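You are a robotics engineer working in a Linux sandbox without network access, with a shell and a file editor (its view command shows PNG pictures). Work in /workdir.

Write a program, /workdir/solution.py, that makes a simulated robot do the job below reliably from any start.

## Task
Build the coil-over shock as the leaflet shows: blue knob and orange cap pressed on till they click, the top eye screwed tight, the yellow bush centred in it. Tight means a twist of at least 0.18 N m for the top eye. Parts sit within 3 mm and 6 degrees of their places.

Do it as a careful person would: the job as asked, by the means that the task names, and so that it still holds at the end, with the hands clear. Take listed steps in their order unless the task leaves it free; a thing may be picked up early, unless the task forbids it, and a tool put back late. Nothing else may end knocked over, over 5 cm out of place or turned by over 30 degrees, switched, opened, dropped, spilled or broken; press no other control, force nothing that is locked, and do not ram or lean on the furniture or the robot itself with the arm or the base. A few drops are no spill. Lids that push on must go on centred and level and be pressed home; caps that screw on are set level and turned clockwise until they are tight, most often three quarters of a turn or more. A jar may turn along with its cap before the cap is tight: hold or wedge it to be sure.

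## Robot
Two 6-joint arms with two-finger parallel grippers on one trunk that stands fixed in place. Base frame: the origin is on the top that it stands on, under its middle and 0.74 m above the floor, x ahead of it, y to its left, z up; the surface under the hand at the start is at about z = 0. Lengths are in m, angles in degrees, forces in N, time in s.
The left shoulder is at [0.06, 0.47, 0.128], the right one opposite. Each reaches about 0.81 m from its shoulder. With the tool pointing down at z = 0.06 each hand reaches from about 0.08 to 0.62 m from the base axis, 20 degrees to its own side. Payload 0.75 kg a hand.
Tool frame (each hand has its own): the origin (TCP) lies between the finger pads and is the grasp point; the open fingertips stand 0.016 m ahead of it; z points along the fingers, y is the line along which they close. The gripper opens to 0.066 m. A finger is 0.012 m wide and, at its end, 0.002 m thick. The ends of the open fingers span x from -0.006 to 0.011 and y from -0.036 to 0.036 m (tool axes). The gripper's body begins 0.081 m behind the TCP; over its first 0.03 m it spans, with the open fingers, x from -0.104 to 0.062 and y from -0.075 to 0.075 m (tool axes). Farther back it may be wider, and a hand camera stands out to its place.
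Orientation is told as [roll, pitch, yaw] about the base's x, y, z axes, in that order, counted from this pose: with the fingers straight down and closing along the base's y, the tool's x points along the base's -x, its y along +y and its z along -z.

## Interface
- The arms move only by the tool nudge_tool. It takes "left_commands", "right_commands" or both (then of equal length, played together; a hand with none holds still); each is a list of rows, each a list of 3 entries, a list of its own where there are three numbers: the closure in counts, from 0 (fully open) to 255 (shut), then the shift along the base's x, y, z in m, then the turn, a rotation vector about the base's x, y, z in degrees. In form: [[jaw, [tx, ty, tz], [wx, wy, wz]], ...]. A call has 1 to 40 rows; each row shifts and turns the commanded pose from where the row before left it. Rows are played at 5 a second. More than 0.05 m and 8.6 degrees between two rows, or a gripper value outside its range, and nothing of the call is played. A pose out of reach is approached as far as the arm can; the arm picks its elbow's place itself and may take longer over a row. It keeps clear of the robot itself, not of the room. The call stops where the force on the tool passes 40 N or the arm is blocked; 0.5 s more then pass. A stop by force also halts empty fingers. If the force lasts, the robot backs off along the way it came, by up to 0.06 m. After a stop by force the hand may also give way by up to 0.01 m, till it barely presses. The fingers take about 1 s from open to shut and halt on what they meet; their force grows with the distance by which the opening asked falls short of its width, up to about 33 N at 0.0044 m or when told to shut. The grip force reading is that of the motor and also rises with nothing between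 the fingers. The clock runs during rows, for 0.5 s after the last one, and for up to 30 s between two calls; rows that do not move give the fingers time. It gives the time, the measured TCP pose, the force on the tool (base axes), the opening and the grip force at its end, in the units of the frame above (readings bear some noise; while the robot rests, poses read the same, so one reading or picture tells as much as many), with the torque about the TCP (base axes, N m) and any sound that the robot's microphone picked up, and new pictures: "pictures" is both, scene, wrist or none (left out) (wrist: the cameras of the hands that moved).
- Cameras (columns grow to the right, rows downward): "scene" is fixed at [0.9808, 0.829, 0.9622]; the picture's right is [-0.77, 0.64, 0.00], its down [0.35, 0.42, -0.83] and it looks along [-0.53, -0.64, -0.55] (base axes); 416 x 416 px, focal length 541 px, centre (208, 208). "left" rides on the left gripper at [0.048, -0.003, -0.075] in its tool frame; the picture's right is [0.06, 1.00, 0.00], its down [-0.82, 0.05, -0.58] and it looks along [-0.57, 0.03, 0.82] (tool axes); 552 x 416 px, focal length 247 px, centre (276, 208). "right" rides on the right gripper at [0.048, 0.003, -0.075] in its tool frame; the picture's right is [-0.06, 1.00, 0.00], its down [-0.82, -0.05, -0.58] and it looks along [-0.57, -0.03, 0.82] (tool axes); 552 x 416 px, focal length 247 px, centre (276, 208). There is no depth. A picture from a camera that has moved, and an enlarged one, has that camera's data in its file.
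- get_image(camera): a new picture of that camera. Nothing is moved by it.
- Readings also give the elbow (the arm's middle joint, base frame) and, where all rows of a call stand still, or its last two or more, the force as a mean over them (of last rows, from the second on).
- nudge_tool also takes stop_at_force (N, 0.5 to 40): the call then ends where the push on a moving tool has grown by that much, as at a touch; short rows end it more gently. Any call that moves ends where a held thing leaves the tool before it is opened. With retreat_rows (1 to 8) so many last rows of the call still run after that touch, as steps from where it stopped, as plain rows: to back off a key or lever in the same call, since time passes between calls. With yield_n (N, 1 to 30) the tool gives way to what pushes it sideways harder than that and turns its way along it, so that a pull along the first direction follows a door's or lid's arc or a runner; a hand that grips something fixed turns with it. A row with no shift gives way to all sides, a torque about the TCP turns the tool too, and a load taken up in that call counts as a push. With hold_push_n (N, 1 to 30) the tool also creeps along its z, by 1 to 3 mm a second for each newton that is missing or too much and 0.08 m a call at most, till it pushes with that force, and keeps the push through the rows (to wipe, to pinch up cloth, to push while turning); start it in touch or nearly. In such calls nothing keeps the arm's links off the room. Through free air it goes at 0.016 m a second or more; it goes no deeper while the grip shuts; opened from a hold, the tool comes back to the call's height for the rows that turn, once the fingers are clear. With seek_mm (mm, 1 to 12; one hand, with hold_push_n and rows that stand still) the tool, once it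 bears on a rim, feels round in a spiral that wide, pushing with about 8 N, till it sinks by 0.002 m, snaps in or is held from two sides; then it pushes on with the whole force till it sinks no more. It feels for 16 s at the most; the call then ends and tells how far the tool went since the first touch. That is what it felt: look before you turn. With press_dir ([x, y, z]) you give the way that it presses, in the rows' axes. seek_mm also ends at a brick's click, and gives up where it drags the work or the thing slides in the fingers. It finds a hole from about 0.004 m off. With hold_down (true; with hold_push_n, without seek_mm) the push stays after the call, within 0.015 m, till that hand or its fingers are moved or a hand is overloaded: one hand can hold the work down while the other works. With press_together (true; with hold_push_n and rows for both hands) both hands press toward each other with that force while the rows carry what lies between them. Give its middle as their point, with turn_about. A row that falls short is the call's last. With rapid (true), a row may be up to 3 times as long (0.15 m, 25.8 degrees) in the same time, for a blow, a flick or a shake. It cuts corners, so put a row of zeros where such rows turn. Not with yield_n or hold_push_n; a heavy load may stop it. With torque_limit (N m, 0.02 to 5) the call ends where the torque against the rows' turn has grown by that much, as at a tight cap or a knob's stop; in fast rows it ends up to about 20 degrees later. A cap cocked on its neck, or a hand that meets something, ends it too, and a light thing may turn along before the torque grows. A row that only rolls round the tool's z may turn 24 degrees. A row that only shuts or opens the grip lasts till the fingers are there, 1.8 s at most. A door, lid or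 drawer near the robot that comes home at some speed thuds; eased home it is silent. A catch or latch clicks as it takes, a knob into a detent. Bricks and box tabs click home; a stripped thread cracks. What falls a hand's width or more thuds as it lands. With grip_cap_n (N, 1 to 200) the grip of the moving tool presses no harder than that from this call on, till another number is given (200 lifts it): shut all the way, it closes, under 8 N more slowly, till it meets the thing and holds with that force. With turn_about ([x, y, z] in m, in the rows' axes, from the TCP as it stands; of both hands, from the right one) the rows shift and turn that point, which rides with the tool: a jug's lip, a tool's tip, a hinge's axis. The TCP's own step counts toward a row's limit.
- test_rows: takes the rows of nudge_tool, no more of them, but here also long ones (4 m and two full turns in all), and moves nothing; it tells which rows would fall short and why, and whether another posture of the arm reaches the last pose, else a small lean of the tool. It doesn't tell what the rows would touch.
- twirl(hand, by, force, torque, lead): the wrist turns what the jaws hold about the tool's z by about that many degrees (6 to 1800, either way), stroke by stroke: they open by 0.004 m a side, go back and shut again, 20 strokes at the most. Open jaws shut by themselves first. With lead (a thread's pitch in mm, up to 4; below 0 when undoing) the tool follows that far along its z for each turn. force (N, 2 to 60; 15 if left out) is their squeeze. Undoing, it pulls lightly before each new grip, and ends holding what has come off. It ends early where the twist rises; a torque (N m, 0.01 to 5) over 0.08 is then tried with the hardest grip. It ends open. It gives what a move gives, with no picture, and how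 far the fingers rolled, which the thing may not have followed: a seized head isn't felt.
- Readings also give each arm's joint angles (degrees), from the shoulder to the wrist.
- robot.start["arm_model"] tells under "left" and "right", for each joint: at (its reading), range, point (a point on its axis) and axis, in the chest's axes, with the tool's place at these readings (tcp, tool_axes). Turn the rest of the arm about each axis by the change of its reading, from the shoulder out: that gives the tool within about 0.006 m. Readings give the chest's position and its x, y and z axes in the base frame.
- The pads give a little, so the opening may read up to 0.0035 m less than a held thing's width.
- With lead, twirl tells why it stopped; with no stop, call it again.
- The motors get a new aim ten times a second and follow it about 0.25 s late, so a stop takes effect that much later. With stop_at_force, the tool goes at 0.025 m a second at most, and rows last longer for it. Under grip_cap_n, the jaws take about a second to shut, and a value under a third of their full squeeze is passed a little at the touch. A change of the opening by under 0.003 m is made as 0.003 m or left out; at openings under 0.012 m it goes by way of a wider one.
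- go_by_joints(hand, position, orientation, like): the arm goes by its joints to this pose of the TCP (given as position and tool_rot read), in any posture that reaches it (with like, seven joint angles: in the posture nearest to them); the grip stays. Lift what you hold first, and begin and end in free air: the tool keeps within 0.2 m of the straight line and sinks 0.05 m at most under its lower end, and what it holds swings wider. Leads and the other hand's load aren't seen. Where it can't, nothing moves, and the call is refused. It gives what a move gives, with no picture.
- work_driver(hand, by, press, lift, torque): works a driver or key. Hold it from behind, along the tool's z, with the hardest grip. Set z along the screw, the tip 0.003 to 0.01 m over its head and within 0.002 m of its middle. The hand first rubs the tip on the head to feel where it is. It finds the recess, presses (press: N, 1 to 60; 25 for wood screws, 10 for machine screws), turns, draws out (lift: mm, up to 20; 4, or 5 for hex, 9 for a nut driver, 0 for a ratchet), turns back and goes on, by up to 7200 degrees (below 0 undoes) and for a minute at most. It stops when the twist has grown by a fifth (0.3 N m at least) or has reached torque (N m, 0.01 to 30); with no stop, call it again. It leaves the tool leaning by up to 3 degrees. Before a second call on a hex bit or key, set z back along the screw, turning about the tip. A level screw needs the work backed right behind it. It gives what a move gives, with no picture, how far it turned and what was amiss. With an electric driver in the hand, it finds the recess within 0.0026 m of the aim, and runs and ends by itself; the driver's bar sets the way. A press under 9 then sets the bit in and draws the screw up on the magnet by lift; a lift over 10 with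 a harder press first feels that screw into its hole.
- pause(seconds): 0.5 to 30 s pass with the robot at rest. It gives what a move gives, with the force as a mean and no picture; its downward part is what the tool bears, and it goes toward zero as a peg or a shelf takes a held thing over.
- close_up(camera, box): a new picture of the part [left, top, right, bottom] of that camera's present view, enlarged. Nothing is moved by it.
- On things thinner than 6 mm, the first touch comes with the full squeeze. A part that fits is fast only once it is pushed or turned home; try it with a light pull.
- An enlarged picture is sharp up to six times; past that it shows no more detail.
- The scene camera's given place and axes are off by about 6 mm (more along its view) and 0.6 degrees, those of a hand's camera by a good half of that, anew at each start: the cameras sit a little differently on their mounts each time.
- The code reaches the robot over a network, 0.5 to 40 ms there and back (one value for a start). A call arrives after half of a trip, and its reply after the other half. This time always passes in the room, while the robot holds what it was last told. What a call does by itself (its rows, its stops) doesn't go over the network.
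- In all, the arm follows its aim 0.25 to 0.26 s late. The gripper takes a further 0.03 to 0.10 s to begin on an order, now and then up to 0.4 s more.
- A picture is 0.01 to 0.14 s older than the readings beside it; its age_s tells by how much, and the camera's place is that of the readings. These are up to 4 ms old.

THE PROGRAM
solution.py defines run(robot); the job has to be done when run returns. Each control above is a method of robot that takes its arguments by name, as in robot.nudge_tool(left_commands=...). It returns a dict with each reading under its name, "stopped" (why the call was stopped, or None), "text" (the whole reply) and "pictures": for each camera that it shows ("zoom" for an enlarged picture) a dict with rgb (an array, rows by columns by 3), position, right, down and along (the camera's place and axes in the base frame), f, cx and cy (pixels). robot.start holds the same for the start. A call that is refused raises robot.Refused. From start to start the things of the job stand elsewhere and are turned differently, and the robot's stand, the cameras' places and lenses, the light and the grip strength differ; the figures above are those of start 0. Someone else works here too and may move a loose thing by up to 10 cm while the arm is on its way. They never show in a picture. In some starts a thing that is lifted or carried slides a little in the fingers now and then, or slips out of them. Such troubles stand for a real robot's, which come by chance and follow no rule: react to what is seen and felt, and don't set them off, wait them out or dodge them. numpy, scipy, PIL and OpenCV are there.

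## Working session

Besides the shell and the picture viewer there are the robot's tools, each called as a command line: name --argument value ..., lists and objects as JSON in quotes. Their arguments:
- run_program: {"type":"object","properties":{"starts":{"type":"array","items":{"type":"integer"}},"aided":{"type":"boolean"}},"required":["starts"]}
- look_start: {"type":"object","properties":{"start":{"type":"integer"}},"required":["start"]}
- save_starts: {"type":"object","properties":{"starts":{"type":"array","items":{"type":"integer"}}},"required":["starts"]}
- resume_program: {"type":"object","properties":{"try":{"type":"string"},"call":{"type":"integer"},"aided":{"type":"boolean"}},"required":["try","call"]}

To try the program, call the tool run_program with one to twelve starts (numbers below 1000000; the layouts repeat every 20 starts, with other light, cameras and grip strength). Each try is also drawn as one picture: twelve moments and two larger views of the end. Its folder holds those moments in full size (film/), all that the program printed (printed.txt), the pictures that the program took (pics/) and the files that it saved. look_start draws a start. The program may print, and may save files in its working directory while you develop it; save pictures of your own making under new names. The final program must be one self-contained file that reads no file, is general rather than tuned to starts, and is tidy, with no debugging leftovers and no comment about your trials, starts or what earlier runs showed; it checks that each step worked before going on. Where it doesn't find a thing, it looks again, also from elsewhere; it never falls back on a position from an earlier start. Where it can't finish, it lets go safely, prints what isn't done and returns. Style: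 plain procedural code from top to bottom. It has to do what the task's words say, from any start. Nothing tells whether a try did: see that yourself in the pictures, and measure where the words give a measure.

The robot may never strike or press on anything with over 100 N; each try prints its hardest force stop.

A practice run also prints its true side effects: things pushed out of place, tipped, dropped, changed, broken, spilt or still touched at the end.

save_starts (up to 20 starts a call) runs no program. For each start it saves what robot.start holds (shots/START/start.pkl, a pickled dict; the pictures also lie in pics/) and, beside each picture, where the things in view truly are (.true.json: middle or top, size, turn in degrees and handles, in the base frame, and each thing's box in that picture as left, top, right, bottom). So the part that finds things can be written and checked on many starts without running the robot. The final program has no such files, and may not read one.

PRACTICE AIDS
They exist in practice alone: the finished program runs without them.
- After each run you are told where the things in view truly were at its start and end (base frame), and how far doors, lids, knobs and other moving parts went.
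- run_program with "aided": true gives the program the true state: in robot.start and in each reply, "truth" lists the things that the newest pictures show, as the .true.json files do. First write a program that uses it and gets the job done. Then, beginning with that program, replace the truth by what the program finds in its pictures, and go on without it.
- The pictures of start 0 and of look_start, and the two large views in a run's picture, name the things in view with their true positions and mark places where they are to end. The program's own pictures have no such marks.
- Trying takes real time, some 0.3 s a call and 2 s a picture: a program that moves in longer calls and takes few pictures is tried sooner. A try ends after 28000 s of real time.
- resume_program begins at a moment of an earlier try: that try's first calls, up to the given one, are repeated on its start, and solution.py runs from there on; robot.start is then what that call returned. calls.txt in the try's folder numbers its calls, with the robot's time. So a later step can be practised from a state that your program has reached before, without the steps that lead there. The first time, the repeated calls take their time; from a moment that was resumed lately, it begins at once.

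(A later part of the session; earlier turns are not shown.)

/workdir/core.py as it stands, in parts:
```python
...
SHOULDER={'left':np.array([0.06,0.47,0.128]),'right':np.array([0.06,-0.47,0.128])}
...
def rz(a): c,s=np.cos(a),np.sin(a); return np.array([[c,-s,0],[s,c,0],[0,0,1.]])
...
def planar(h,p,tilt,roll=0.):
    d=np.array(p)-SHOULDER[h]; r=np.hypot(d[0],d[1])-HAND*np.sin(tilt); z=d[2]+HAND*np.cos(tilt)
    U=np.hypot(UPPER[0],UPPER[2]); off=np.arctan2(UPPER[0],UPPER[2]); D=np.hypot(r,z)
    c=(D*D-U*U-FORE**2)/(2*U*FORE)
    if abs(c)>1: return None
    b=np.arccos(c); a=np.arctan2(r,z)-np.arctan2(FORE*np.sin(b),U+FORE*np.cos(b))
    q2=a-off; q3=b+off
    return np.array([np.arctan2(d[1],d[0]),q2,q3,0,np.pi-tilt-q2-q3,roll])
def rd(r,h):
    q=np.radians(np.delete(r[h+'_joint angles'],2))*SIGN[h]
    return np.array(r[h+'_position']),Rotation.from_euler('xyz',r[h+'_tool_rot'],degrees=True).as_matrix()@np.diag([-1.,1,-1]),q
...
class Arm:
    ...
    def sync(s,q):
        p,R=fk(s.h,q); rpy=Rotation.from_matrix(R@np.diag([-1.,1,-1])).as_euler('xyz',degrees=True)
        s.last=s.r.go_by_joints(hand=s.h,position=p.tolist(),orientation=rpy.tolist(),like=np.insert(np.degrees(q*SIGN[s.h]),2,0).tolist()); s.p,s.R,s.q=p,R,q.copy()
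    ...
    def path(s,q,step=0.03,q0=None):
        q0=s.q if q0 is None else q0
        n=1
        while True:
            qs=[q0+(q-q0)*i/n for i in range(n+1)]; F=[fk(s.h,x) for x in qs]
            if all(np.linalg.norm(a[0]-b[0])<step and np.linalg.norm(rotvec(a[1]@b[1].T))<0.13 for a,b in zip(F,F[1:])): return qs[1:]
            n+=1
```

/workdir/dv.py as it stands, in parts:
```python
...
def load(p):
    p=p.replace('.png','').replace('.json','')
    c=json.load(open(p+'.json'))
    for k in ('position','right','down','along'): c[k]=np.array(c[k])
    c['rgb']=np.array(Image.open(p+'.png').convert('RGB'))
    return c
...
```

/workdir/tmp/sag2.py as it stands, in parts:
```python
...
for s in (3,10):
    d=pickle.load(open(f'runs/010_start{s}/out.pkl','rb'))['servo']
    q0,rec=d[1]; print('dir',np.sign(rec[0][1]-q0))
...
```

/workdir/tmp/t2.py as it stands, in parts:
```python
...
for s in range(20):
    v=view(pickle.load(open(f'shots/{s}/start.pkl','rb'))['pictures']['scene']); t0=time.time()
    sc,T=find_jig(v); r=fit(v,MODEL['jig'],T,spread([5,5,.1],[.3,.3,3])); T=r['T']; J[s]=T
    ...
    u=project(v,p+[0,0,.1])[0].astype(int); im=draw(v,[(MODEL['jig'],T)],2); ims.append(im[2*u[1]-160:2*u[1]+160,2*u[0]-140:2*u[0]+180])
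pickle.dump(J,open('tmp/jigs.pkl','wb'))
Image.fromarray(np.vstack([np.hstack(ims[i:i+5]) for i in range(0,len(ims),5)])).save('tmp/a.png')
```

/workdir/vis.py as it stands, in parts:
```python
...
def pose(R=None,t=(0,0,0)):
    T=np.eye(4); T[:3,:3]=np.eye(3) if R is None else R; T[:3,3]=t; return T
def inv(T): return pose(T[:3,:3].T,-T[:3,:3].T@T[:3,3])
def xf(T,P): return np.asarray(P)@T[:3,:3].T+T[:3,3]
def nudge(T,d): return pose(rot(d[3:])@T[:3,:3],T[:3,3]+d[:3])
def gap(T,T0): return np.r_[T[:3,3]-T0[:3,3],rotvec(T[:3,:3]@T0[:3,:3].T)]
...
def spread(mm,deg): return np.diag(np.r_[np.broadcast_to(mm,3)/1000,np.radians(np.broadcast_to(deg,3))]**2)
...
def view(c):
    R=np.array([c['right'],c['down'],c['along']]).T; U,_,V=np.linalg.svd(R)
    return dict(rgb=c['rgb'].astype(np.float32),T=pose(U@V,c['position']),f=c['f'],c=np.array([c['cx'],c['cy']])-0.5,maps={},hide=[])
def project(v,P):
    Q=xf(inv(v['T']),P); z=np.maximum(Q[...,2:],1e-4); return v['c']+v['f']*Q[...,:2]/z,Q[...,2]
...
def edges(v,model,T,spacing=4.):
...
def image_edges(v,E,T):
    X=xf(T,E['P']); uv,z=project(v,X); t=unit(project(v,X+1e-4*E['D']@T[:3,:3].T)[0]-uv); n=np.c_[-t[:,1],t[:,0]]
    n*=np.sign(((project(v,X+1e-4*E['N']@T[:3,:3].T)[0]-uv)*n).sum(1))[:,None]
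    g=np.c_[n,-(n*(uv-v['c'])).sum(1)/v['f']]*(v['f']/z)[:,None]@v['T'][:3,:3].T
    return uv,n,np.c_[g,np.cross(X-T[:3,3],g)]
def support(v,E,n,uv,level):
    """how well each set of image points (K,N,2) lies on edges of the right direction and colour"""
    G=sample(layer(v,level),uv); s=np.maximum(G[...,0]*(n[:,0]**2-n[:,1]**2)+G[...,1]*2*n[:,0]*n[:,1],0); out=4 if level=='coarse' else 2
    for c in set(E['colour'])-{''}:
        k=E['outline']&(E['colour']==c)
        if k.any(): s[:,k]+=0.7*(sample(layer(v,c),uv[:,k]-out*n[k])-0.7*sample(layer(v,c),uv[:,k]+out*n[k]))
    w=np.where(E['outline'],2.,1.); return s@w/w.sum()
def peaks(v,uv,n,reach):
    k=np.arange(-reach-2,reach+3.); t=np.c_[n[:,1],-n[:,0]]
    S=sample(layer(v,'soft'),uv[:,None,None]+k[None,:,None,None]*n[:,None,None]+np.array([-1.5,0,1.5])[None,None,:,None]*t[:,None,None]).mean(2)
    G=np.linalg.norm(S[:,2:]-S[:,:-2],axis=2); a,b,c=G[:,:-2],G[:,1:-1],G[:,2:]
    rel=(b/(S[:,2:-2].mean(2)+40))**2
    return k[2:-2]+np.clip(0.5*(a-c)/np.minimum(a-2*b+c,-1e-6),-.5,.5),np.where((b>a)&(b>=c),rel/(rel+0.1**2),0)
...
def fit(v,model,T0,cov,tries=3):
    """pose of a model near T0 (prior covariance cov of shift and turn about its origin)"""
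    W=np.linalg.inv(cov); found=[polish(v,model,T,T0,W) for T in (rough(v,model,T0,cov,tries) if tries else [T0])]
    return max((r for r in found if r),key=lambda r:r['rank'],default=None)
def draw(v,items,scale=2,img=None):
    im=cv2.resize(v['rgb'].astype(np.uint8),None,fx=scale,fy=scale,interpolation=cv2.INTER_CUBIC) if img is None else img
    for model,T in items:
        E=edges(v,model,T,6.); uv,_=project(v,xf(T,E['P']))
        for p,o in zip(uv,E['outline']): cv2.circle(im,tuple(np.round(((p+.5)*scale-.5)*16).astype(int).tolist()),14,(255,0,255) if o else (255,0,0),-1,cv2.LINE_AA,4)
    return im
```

```bash
cd /workdir && cat > tmp/plot.py <<'E'
import numpy as np, cv2
COL=[(220,0,0),(0,150,0),(0,0,255),(200,150,0),(200,0,200),(0,170,170),(0,0,0),(120,120,120)]
def plot(Y,title='',w=1100,h=300,X=None):
    Y=np.array(Y,float).reshape(len(Y),-1); im=np.full((h,w,3),255,np.uint8); lo,hi=np.nanmin(Y),np.nanmax(Y); X=np.arange(len(Y)) if X is None else np.array(X)
    fy=lambda y:int(h-10-(y-lo)/(hi-lo+1e-9)*(h-20)); fx=lambda x:int(50+(x-X.min())/(np.ptp(X)+1e-9)*(w-60))
    st=10**np.floor(np.log10((hi-lo)/2+1e-9)); st*=0.5 if (hi-lo)/st<5 else 1
    for y in np.arange(np.ceil(lo/st)*st,hi,st): cv2.line(im,(50,fy(y)),(w,fy(y)),(220,220,220)); cv2.putText(im,'%.3g'%round(y,6),(2,fy(y)+4),0,.4,(0,0,0))
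    for j in range(Y.shape[1]):
        P=[(fx(x),fy(y)) for x,y in zip(X,Y[:,j]) if np.isfinite(y)]; cv2.polylines(im,[np.array(P)],False,COL[j%8],1,cv2.LINE_AA)
        for p in P: cv2.circle(im,p,2,COL[j%8],-1)
        cv2.putText(im,str(j+1),(w-130+15*j,15),0,.5,COL[j%8])
    cv2.putText(im,title,(60,15),0,.5,(0,0,0)); return im
def save(ims,f='/workdir/tmp/a.png'): cv2.imwrite(f,np.vstack(ims)[...,::-1])
E
cat > tmp/sag6.py <<'E'
import sys,glob; sys.path.insert(0,'/workdir'); sys.path.insert(0,'/workdir/tmp')
import pickle
from core import *
from plot import *
d=pickle.load(open(sorted(glob.glob('runs/*/out.pkl'))[-1],'rb')); q=d['q']; print(np.degrees(q),np.degrees(d['rest']-q))
save([plot(np.degrees([np.r_[r[1]-q,(r[0]-q).sum()] for r in d[k]]),k) for k in ('j1','j2','j3','j5')])
E
python3 tmp/sag6.py
```

```text
[ 19.6538 -10.2552 104.591    0.      40.6643   0.    ] [ 0.0224  0.3369  0.0094 -0.0028  0.4829  0.1142]
```

View /workdir/tmp/a.png

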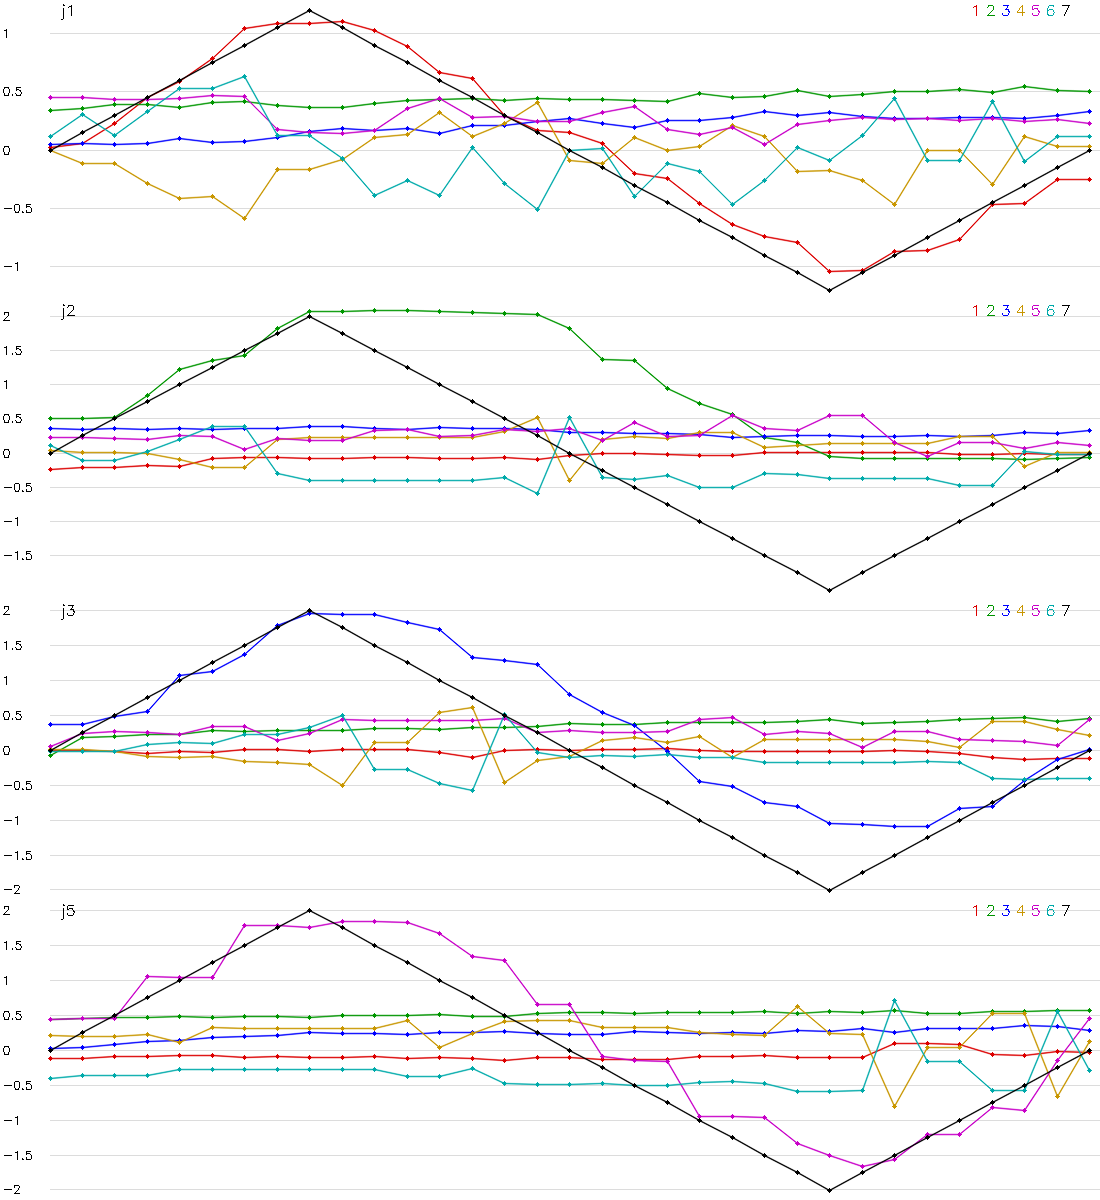

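```bash
cd /workdir
cat > tmp/t6.py <<'E'
import sys; sys.path.insert(0,'/workdir')
import pickle
from shapes import *
from core import *
from PIL import Image
d=pickle.load(open('runs/010_start10/out.pkl','rb'))['fing']
ims=[]
for h,c,r in d[5:9]:
    im=cv2.resize(c['rgb'],None,fx=1.6,fy=1.6,interpolation=cv2.INTER_CUBIC); im=(255*(im/255)**.6).astype(np.uint8); ims.append(im); print(r[h+'_width'])
Image.fromarray(np.vstack([np.hstack(ims[:2]),np.hstack(ims[2:])])).save('tmp/a.png')
E
python3 tmp/t6.py
```

```text
0.066
0.045
0.025
0.006
```

View /workdir/tmp/a.png

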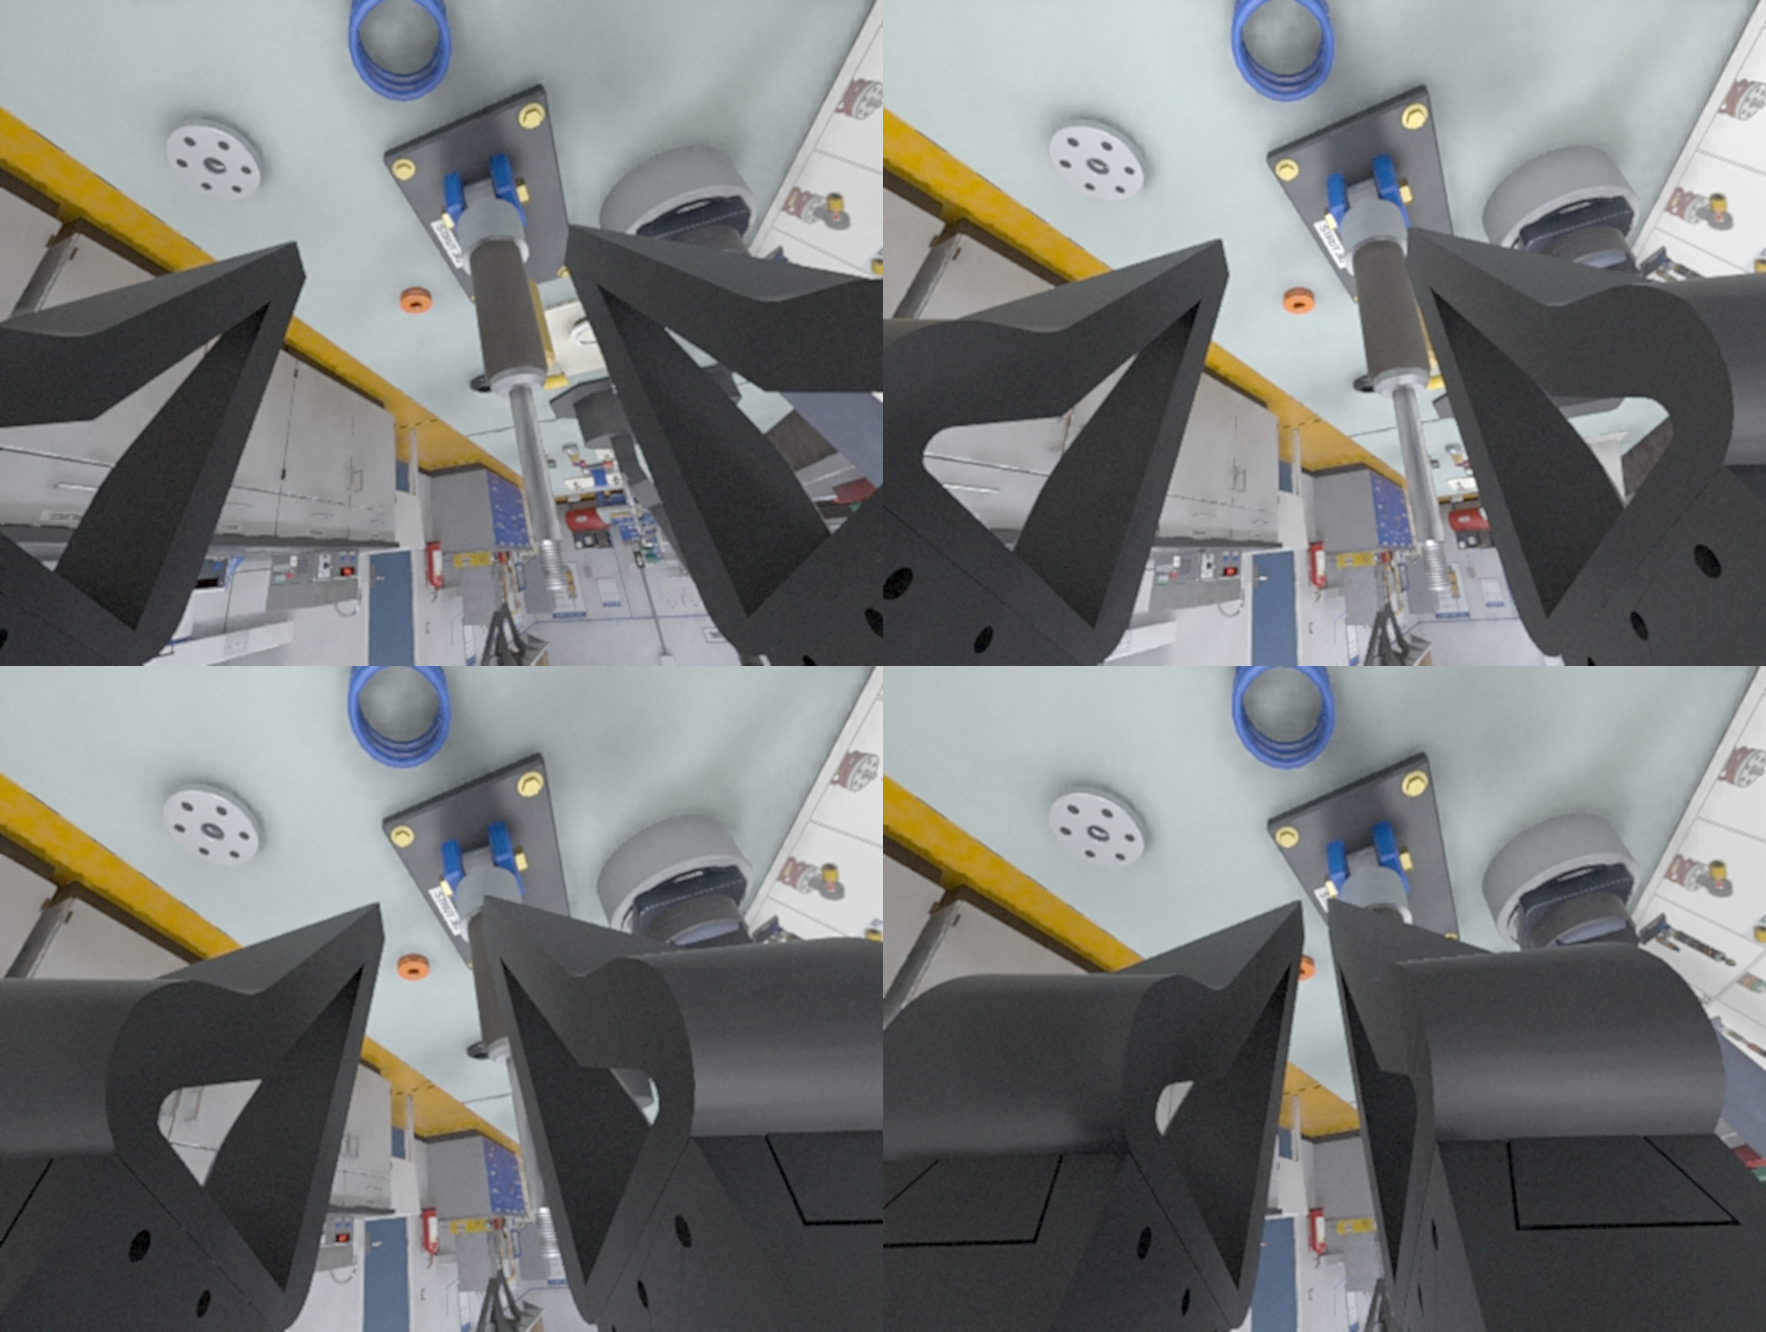

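```bash
cd /workdir && cat > tmp/t7.py <<'E'
import sys; sys.path.insert(0,'/workdir')
import pickle
from shapes import *
from core import *
from PIL import Image
from scipy.optimize import least_squares
cams={}
for s in (3,10):
    for h,c,r in pickle.load(open(f'runs/010_start{s}/out.pkl','rb'))['fing']:
        if r[h+'_width']>.02: p,R,q=rd(r,h); v=view(c); v['T']=inv(pose(R,p))@v['T']; cams.setdefault((s,h),[]).append((v,r[h+'_width']))
for s in range(20):
    d=pickle.load(open(f'shots/{s}/start.pkl','rb'))
    for h in ('left','right'): p,R,q=rd(d,h); v=view(d['pictures'][h]); v['T']=inv(pose(R,p))@v['T']; cams[s+100,h]=[(v,.066)]
L=np.array([[[10.5,0,15],[0,0,15]],[[0,0,15],[-7,0,-22]],[[10.5,0,15],[16,12,-12]],[[11,0,-28],[16.2,0,-48]]],float)
def model(L,w,use=range(4)): return dict(bodies=[dict(lines=[(L[i]/1000+[0,w/2,0])*[1,s,1] for s in(1,-1) for i in use],colour=None)])
T={k:fit(V[0][0],model(L,.066,(0,1,3)),np.eye(4),spread(3,.3))['T'] for k,V in cams.items()}
best=[]
for x in np.arange(12,22,.5):
  for y in np.arange(2,22,1):
    M=L.copy(); M[2,1,:2]=x,y; sc=0
    for k in list(cams)[:4]:
        for v,w in cams[k]:
            E=edges(v,model(M,w,(2,)),T[k]); uv,n,J=image_edges(v,E,T[k]); sc+=support(v,E,n,uv[None],'fine')[0]
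    best.append((sc,x,y))
print(sorted(best)[-3:]); L[2,1,:2]=max(best)[1:]
K=list(cams)
for sg in (3,2,1.5,1,1,.8):
    n0=24; H=np.zeros((n0+6*len(K),)*2); g=np.zeros(len(H)); sc=[]
    for i,k in enumerate(K):
        for v,w in cams[k]:
            E=edges(v,model(L,w),T[k]); uv,n,J=image_edges(v,E,T[k]); d,s=peaks(v,uv,n,6); ww=s*np.exp(-.5*(d/sg)**2); t=ww.sum(1); tg=(ww*d).sum(1)/(t+1e-9); wt=t/(t+.15)/4
            A=np.zeros((len(uv),30)); li=E['id'][:,1].astype(int); u=E['id'][:,2]; G=J[:,:3]/1000*np.c_[np.ones(len(u)),np.where(li<4,1,-1),np.ones(len(u))]
            for e,f in ((0,1-u),(1,u)):
                for c in range(3): A[np.arange(len(u)),(li%4)*6+e*3+c]=G[:,c]*f
            A[:,24:]=J; ix=np.r_[np.arange(24),24+6*i+np.arange(6)]; H[np.ix_(ix,ix)]+=(A.T*wt)@A; g[ix]+=A.T@(wt*tg); sc.append((s*np.exp(-.5*d**2)).max(1).mean())
        W=np.linalg.inv(spread(3,.3)); j=slice(24+6*i,30+6*i); H[j,j]+=W; g[j]+=W@gap(np.eye(4),T[k])
    pw=np.ones((4,2,3))*.3; pw[[0,1,3],:,1]=100; H[:24,:24]+=np.diag(pw.ravel())
    x=np.linalg.solve(H,g); L+=x[:24].reshape(L.shape)
    for i,k in enumerate(K): T[k]=nudge(T[k],x[24+6*i:30+6*i])
print(L.round(2).reshape(4,6),np.mean(sc)); G=np.array([gap(T[k],np.eye(4)) for k in K])*np.repeat([1000,57.3],3); print(G[:4].round(2)); print(G.mean(0).round(2),G.std(0).round(2))
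ims=[draw(v,[(model(L,w),T[K[3]])],1.6)[150:] for v,w in cams[K[3]]]+[draw(cams[K[9]][0][0],[(model(L,.066),T[K[9]])],1.6)[150:]]
Image.fromarray(np.vstack([np.hstack(ims[:2]),np.hstack(ims[2:])])).save('tmp/a.png')
E
python3 tmp/t7.py
```

```text
[(np.float64(9.670004940128292), np.float64(14.5), np.int64(12)), (np.float64(9.703759622712894), np.float64(15.5), np.int64(9)), (np.float64(9.72570403261501), np.float64(15.0), np.int64(10))]
[[ 11.11  -0.1   14.13   0.4   -0.18  14.37]
 [ -2.1    0.44  10.53  -9.58   1.49 -21.26]
 [ 10.03   0.3   13.43  16.16  11.96 -15.27]
 [  9.09   0.48 -21.59  13.51   0.35 -37.67]] 0.8482512187615364
[[-5.08  0.16  5.07 -0.05 -0.29  0.29]
 [ 2.1   3.72 -4.37 -0.08  0.21 -0.14]
 [ 2.47  1.36 -2.16  0.08  0.29  0.15]
 [ 3.8  -1.42  2.62 -0.    0.19 -0.25]]
[-0.06  0.16  0.1  -0.    0.   -0.01] [3.27 1.88 3.78 0.19 0.15 0.13]
```

View /workdir/tmp/a.png

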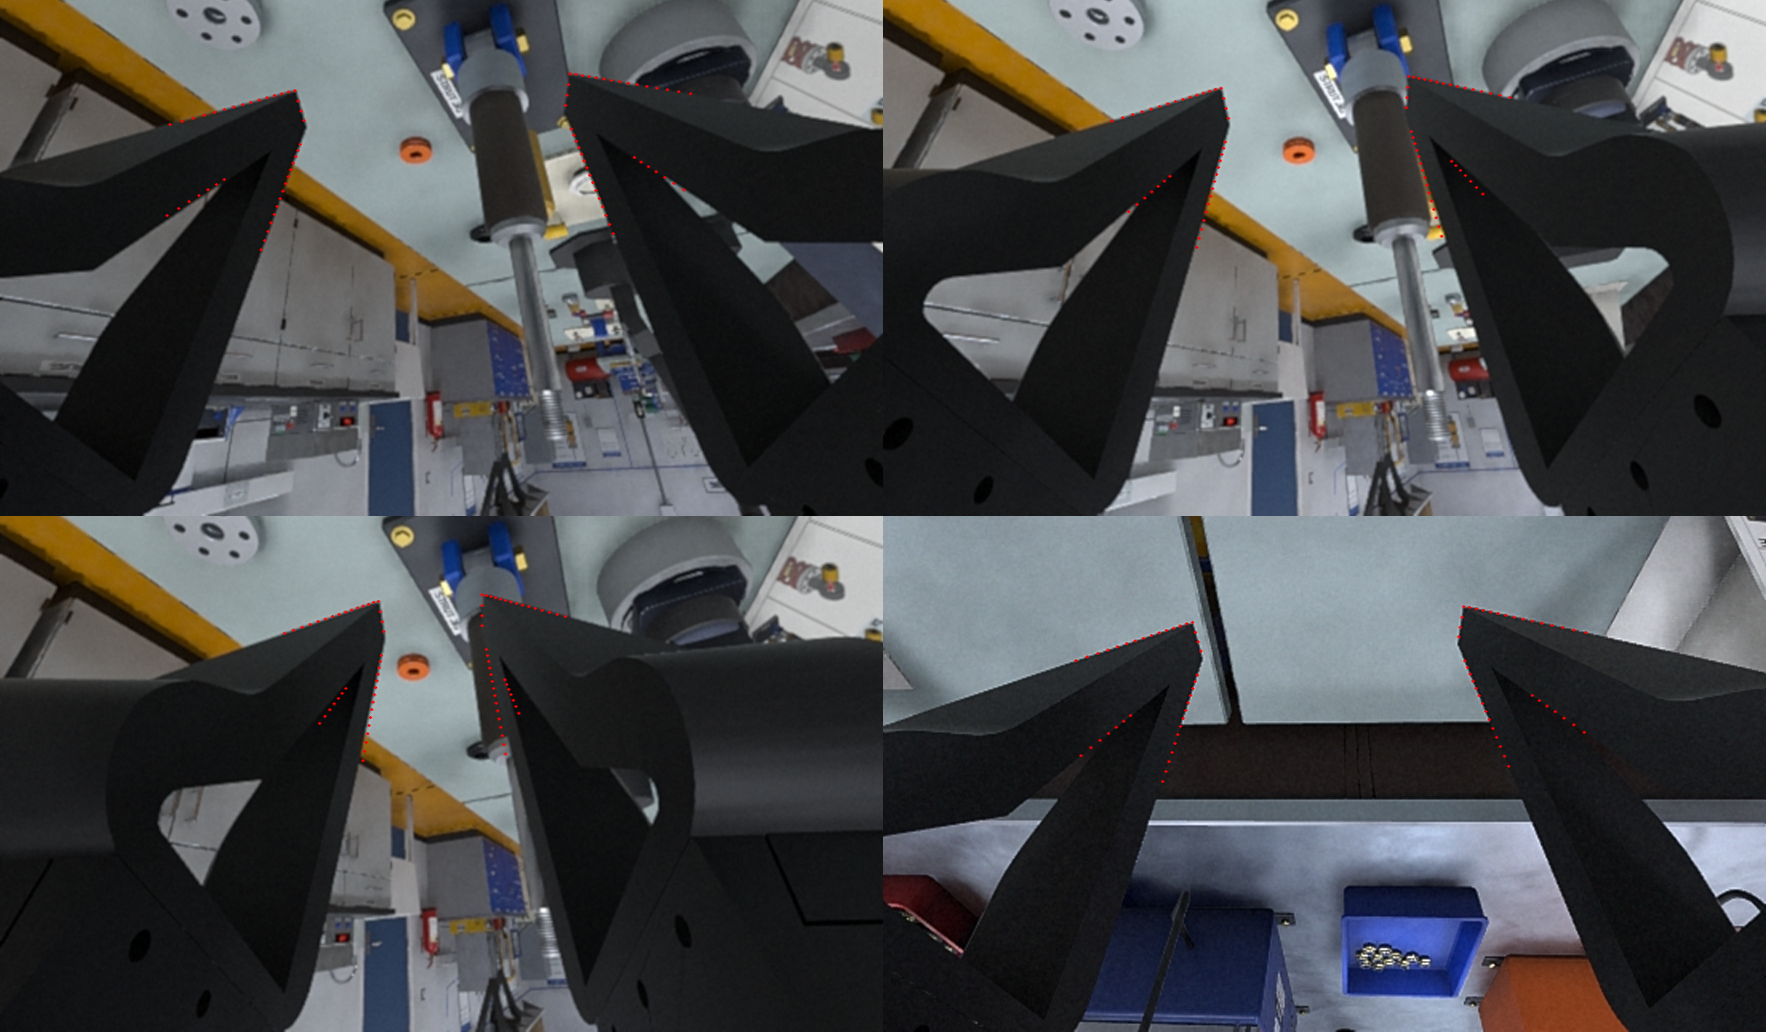

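```bash
cd /workdir && sed -i 's/pw\[\[0,1,3\],:,1\]=100/pw[[0,1,3],:,1]=1e6/' tmp/t7.py && python3 tmp/t7.py | tail -10 && cat > solution.py <<'E'
import sys,time,pickle; sys.path.insert(0,'/workdir')
from core import *
def run(robot):
    A={h:Arm(robot,h) for h in ('left','right')}; out=[]
    A['right'].sync(planar('right',[0.3,-0.2,0.3],np.radians(55)))
    for roll in (0,90):
        A['left'].sync(planar('left',[0.42,0.12,0.24],0,np.radians(roll-5))); r=robot.pause(seconds=1)
        out.append((robot.get_image(camera='right')['pictures']['right'],r))
    pickle.dump(out,open('out.pkl','wb'))
E
```

```text
[(np.float64(9.670004940128292), np.float64(14.5), np.int64(12)), (np.float64(9.703759622712894), np.float64(15.5), np.int64(9)), (np.float64(9.72570403261501), np.float64(15.0), np.int64(10))]
[[ 10.68  -0.    14.53  -0.09  -0.    14.85]
 [ -1.53   0.     8.71  -7.27   0.   -23.99]
 [ 10.31  -0.09  12.91  16.55  11.79 -16.31]
 [  9.42   0.   -21.52  13.81   0.   -37.76]] 0.8359004330258106
[[-4.95  0.09  4.92 -0.18 -0.24  0.24]
 [ 2.06  3.65 -4.23 -0.11  0.25 -0.2 ]
 [ 2.48  1.25 -2.17  0.    0.32  0.11]
 [ 3.72 -1.42  2.83  0.06  0.23 -0.25]]
[-0.04  0.15  0.04 -0.    0.   -0.01] [3.22 1.85 3.71 0.2  0.15 0.13]
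```

run_program --starts '[10]'

```text
start 10: the program ran to its end; ended at 9 s after 7 calls; force stops 0; side effects: none; picture: runs/012_start10/film.png
truly, at the start (base frame, m): preload ring middle [0.255, -0.313, 0.006], turned 120.0 degrees; thrust seat middle [0.072, 0.159, 0.027], turned 93.0 degrees; helper spring middle [0.141, -0.196, 0.014], turned 124.0 degrees; spring coupler middle [0.233, 0.272, 0.009], turned 73.0 degrees; travel packer middle [0.148, 0.163, 0.025], turned 93.0 degrees; bump cone middle [0.192, -0.404, 0.015], turned 76.0 degrees; main spring middle [0.053, -0.286, 0.051], turned 54.0 degrees; top perch middle [0.283, -0.181, 0.007], turned 87.0 degrees; eye bush middle [0.132, 0.262, 0.032], turned 93.0 degrees; body cap middle [0.237, 0.025, 0.006], turned 117.0 degrees; top eye middle [0.052, 0.258, 0.046], turned 93.0 degrees; adjuster knob middle [0.141, -0.297, 0.008], turned 75.0 degrees
truly, at the end (base frame, m): thrust seat middle [0.072, 0.159, 0.027], turned 93.0 degrees; spring coupler middle [0.233, 0.272, 0.009], turned 73.0 degrees; travel packer middle [0.148, 0.163, 0.025], turned 93.0 degrees; main spring middle [0.053, -0.286, 0.051], turned 54.0 degrees; top perch middle [0.283, -0.181, 0.007], turned 87.0 degrees; eye bush middle [0.132, 0.262, 0.032], turned 93.0 degrees; body cap middle [0.237, 0.025, 0.006], turned 117.0 degrees; top eye middle [0.052, 0.258, 0.046], turned 93.0 degrees; spring board middle [0.099, 0.211, 0.014], turned 93.0 degrees
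```

```bash
cd /workdir && cat > tmp/t8.py <<'E'
import sys; sys.path.insert(0,'/workdir')
import pickle
from shapes import *
from core import *
from PIL import Image
ims=[]
for c,r in pickle.load(open('runs/012_start10/out.pkl','rb')):
    v=view(c); p,R,q=rd(r,'left'); T=pose(R,p); S=5; u0=project(v,xf(T,[[0,0,-.09]]))[0][0]
    M=np.array([[-S,0,450+S*u0[0]],[0,-S,450+S*u0[1]]]); im=cv2.warpAffine((255*(c['rgb']/255)**.55).astype(np.uint8),M,(900,900),flags=cv2.INTER_CUBIC)
    pr=lambda P:np.round(project(v,xf(T,np.array(P)/1000))[0]@M[:,:2].T+M[:,2]).astype(np.int32)
    for z in (16,-50,-81,-111,-150,-200):
        cv2.polylines(im,[pr([[-104,0,z],[62,0,z]])],False,(255,0,0)); cv2.polylines(im,[pr([[0,-75,z],[0,75,z]])],False,(0,255,0))
    cv2.circle(im,tuple(pr([[48,0,-75]])[0].tolist()),5,(255,255,0),-1); ims.append(im)
Image.fromarray(np.hstack(ims)).save('tmp/a.png')
E
python3 tmp/t8.py
```

```text
(no output)
```

View /workdir/tmp/a.png

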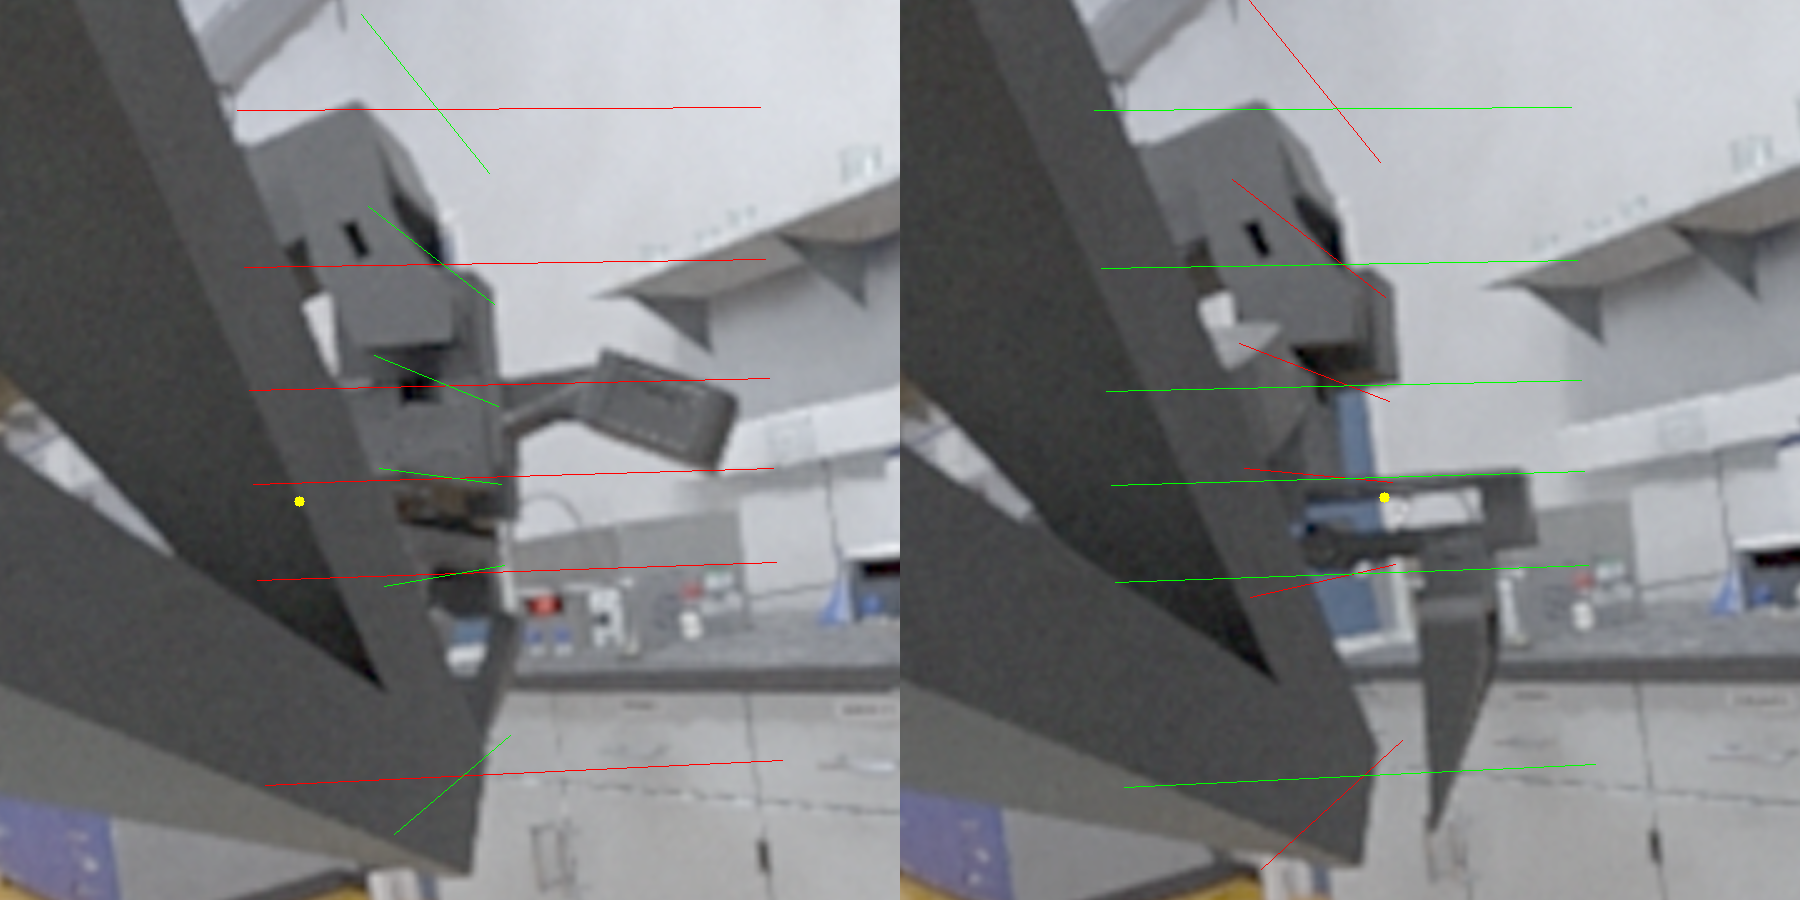

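```bash
cd /workdir && cat > tmp/t9.py <<'E'
import sys; sys.path.insert(0,'/workdir')
import pickle,json,glob
from shapes import *
from core import *
J=pickle.load(open('tmp/jigs.pkl','rb')); out={}
img=np.full((4*440,5*380,3),255,np.uint8)
for s in range(20):
    th={}
    for f in glob.glob(f'shots/{s}/pics/*.true.json'):
        for t in json.load(open(f))['things']: th[t['name']]=t
    T=J[s]; T=T['T'] if isinstance(T,dict) else T; post=np.round(T[:2,3]/.01)*.01; side=np.sign(T[1,0]); out[s]=dict(things=th,post=post,side=side)
    o=np.array([(s%5)*380+190,(s//5)*440+260]); px=lambda p:tuple(np.round(o+np.array([-p[1],-p[0]])*380).astype(int).tolist())
    def rect(c,sz,yaw,col): cv2.polylines(img,[np.array([px(c[:2]+rz(np.radians(yaw))[:2,:2]@(np.array(k)*sz[:2]/2)) for k in((1,1),(1,-1),(-1,-1),(-1,1))])],True,col)
    for k,t in th.items():
        c=np.array(t['centre'])
        if k in('leaflet','spring board'): rect(c,np.array(t['size']),t['yaw'],(150,150,150))
        else: cv2.circle(img,px(c),int(t['size'][0]*190),(0,0,200),1); cv2.putText(img,k.split()[-1][:2] if 'spring' not in k else k[:2],px(c+[-.01,.018,0]),0,.4,(0,0,0))
    rect(np.r_[post+[0,side*.048],0],np.array([.19,.11]),90,(0,0,0)); cv2.circle(img,px(post),6,(0,0,0),-1)
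    for p,r in(((0,0),.05),((.06,.47),.1),((.06,-.47),.1)): cv2.circle(img,px(p),int(r*380),(0,150,0),1)
    N='right' if side>0 else 'left'; F='left' if side>0 else 'right'
    cv2.putText(img,'%d n%d N%.3f F%.3f'%(s,len(th),np.linalg.norm(post-SHOULDER[N][:2]),np.linalg.norm(post-SHOULDER[F][:2])),tuple((o+[-170,-240]).tolist()),0,.55,(200,0,0))
pickle.dump(out,open('tmp/layouts.pkl','wb')); cv2.imwrite('tmp/a.png',img[:1700])
E
python3 tmp/t9.py
```

```text
(no output)
```

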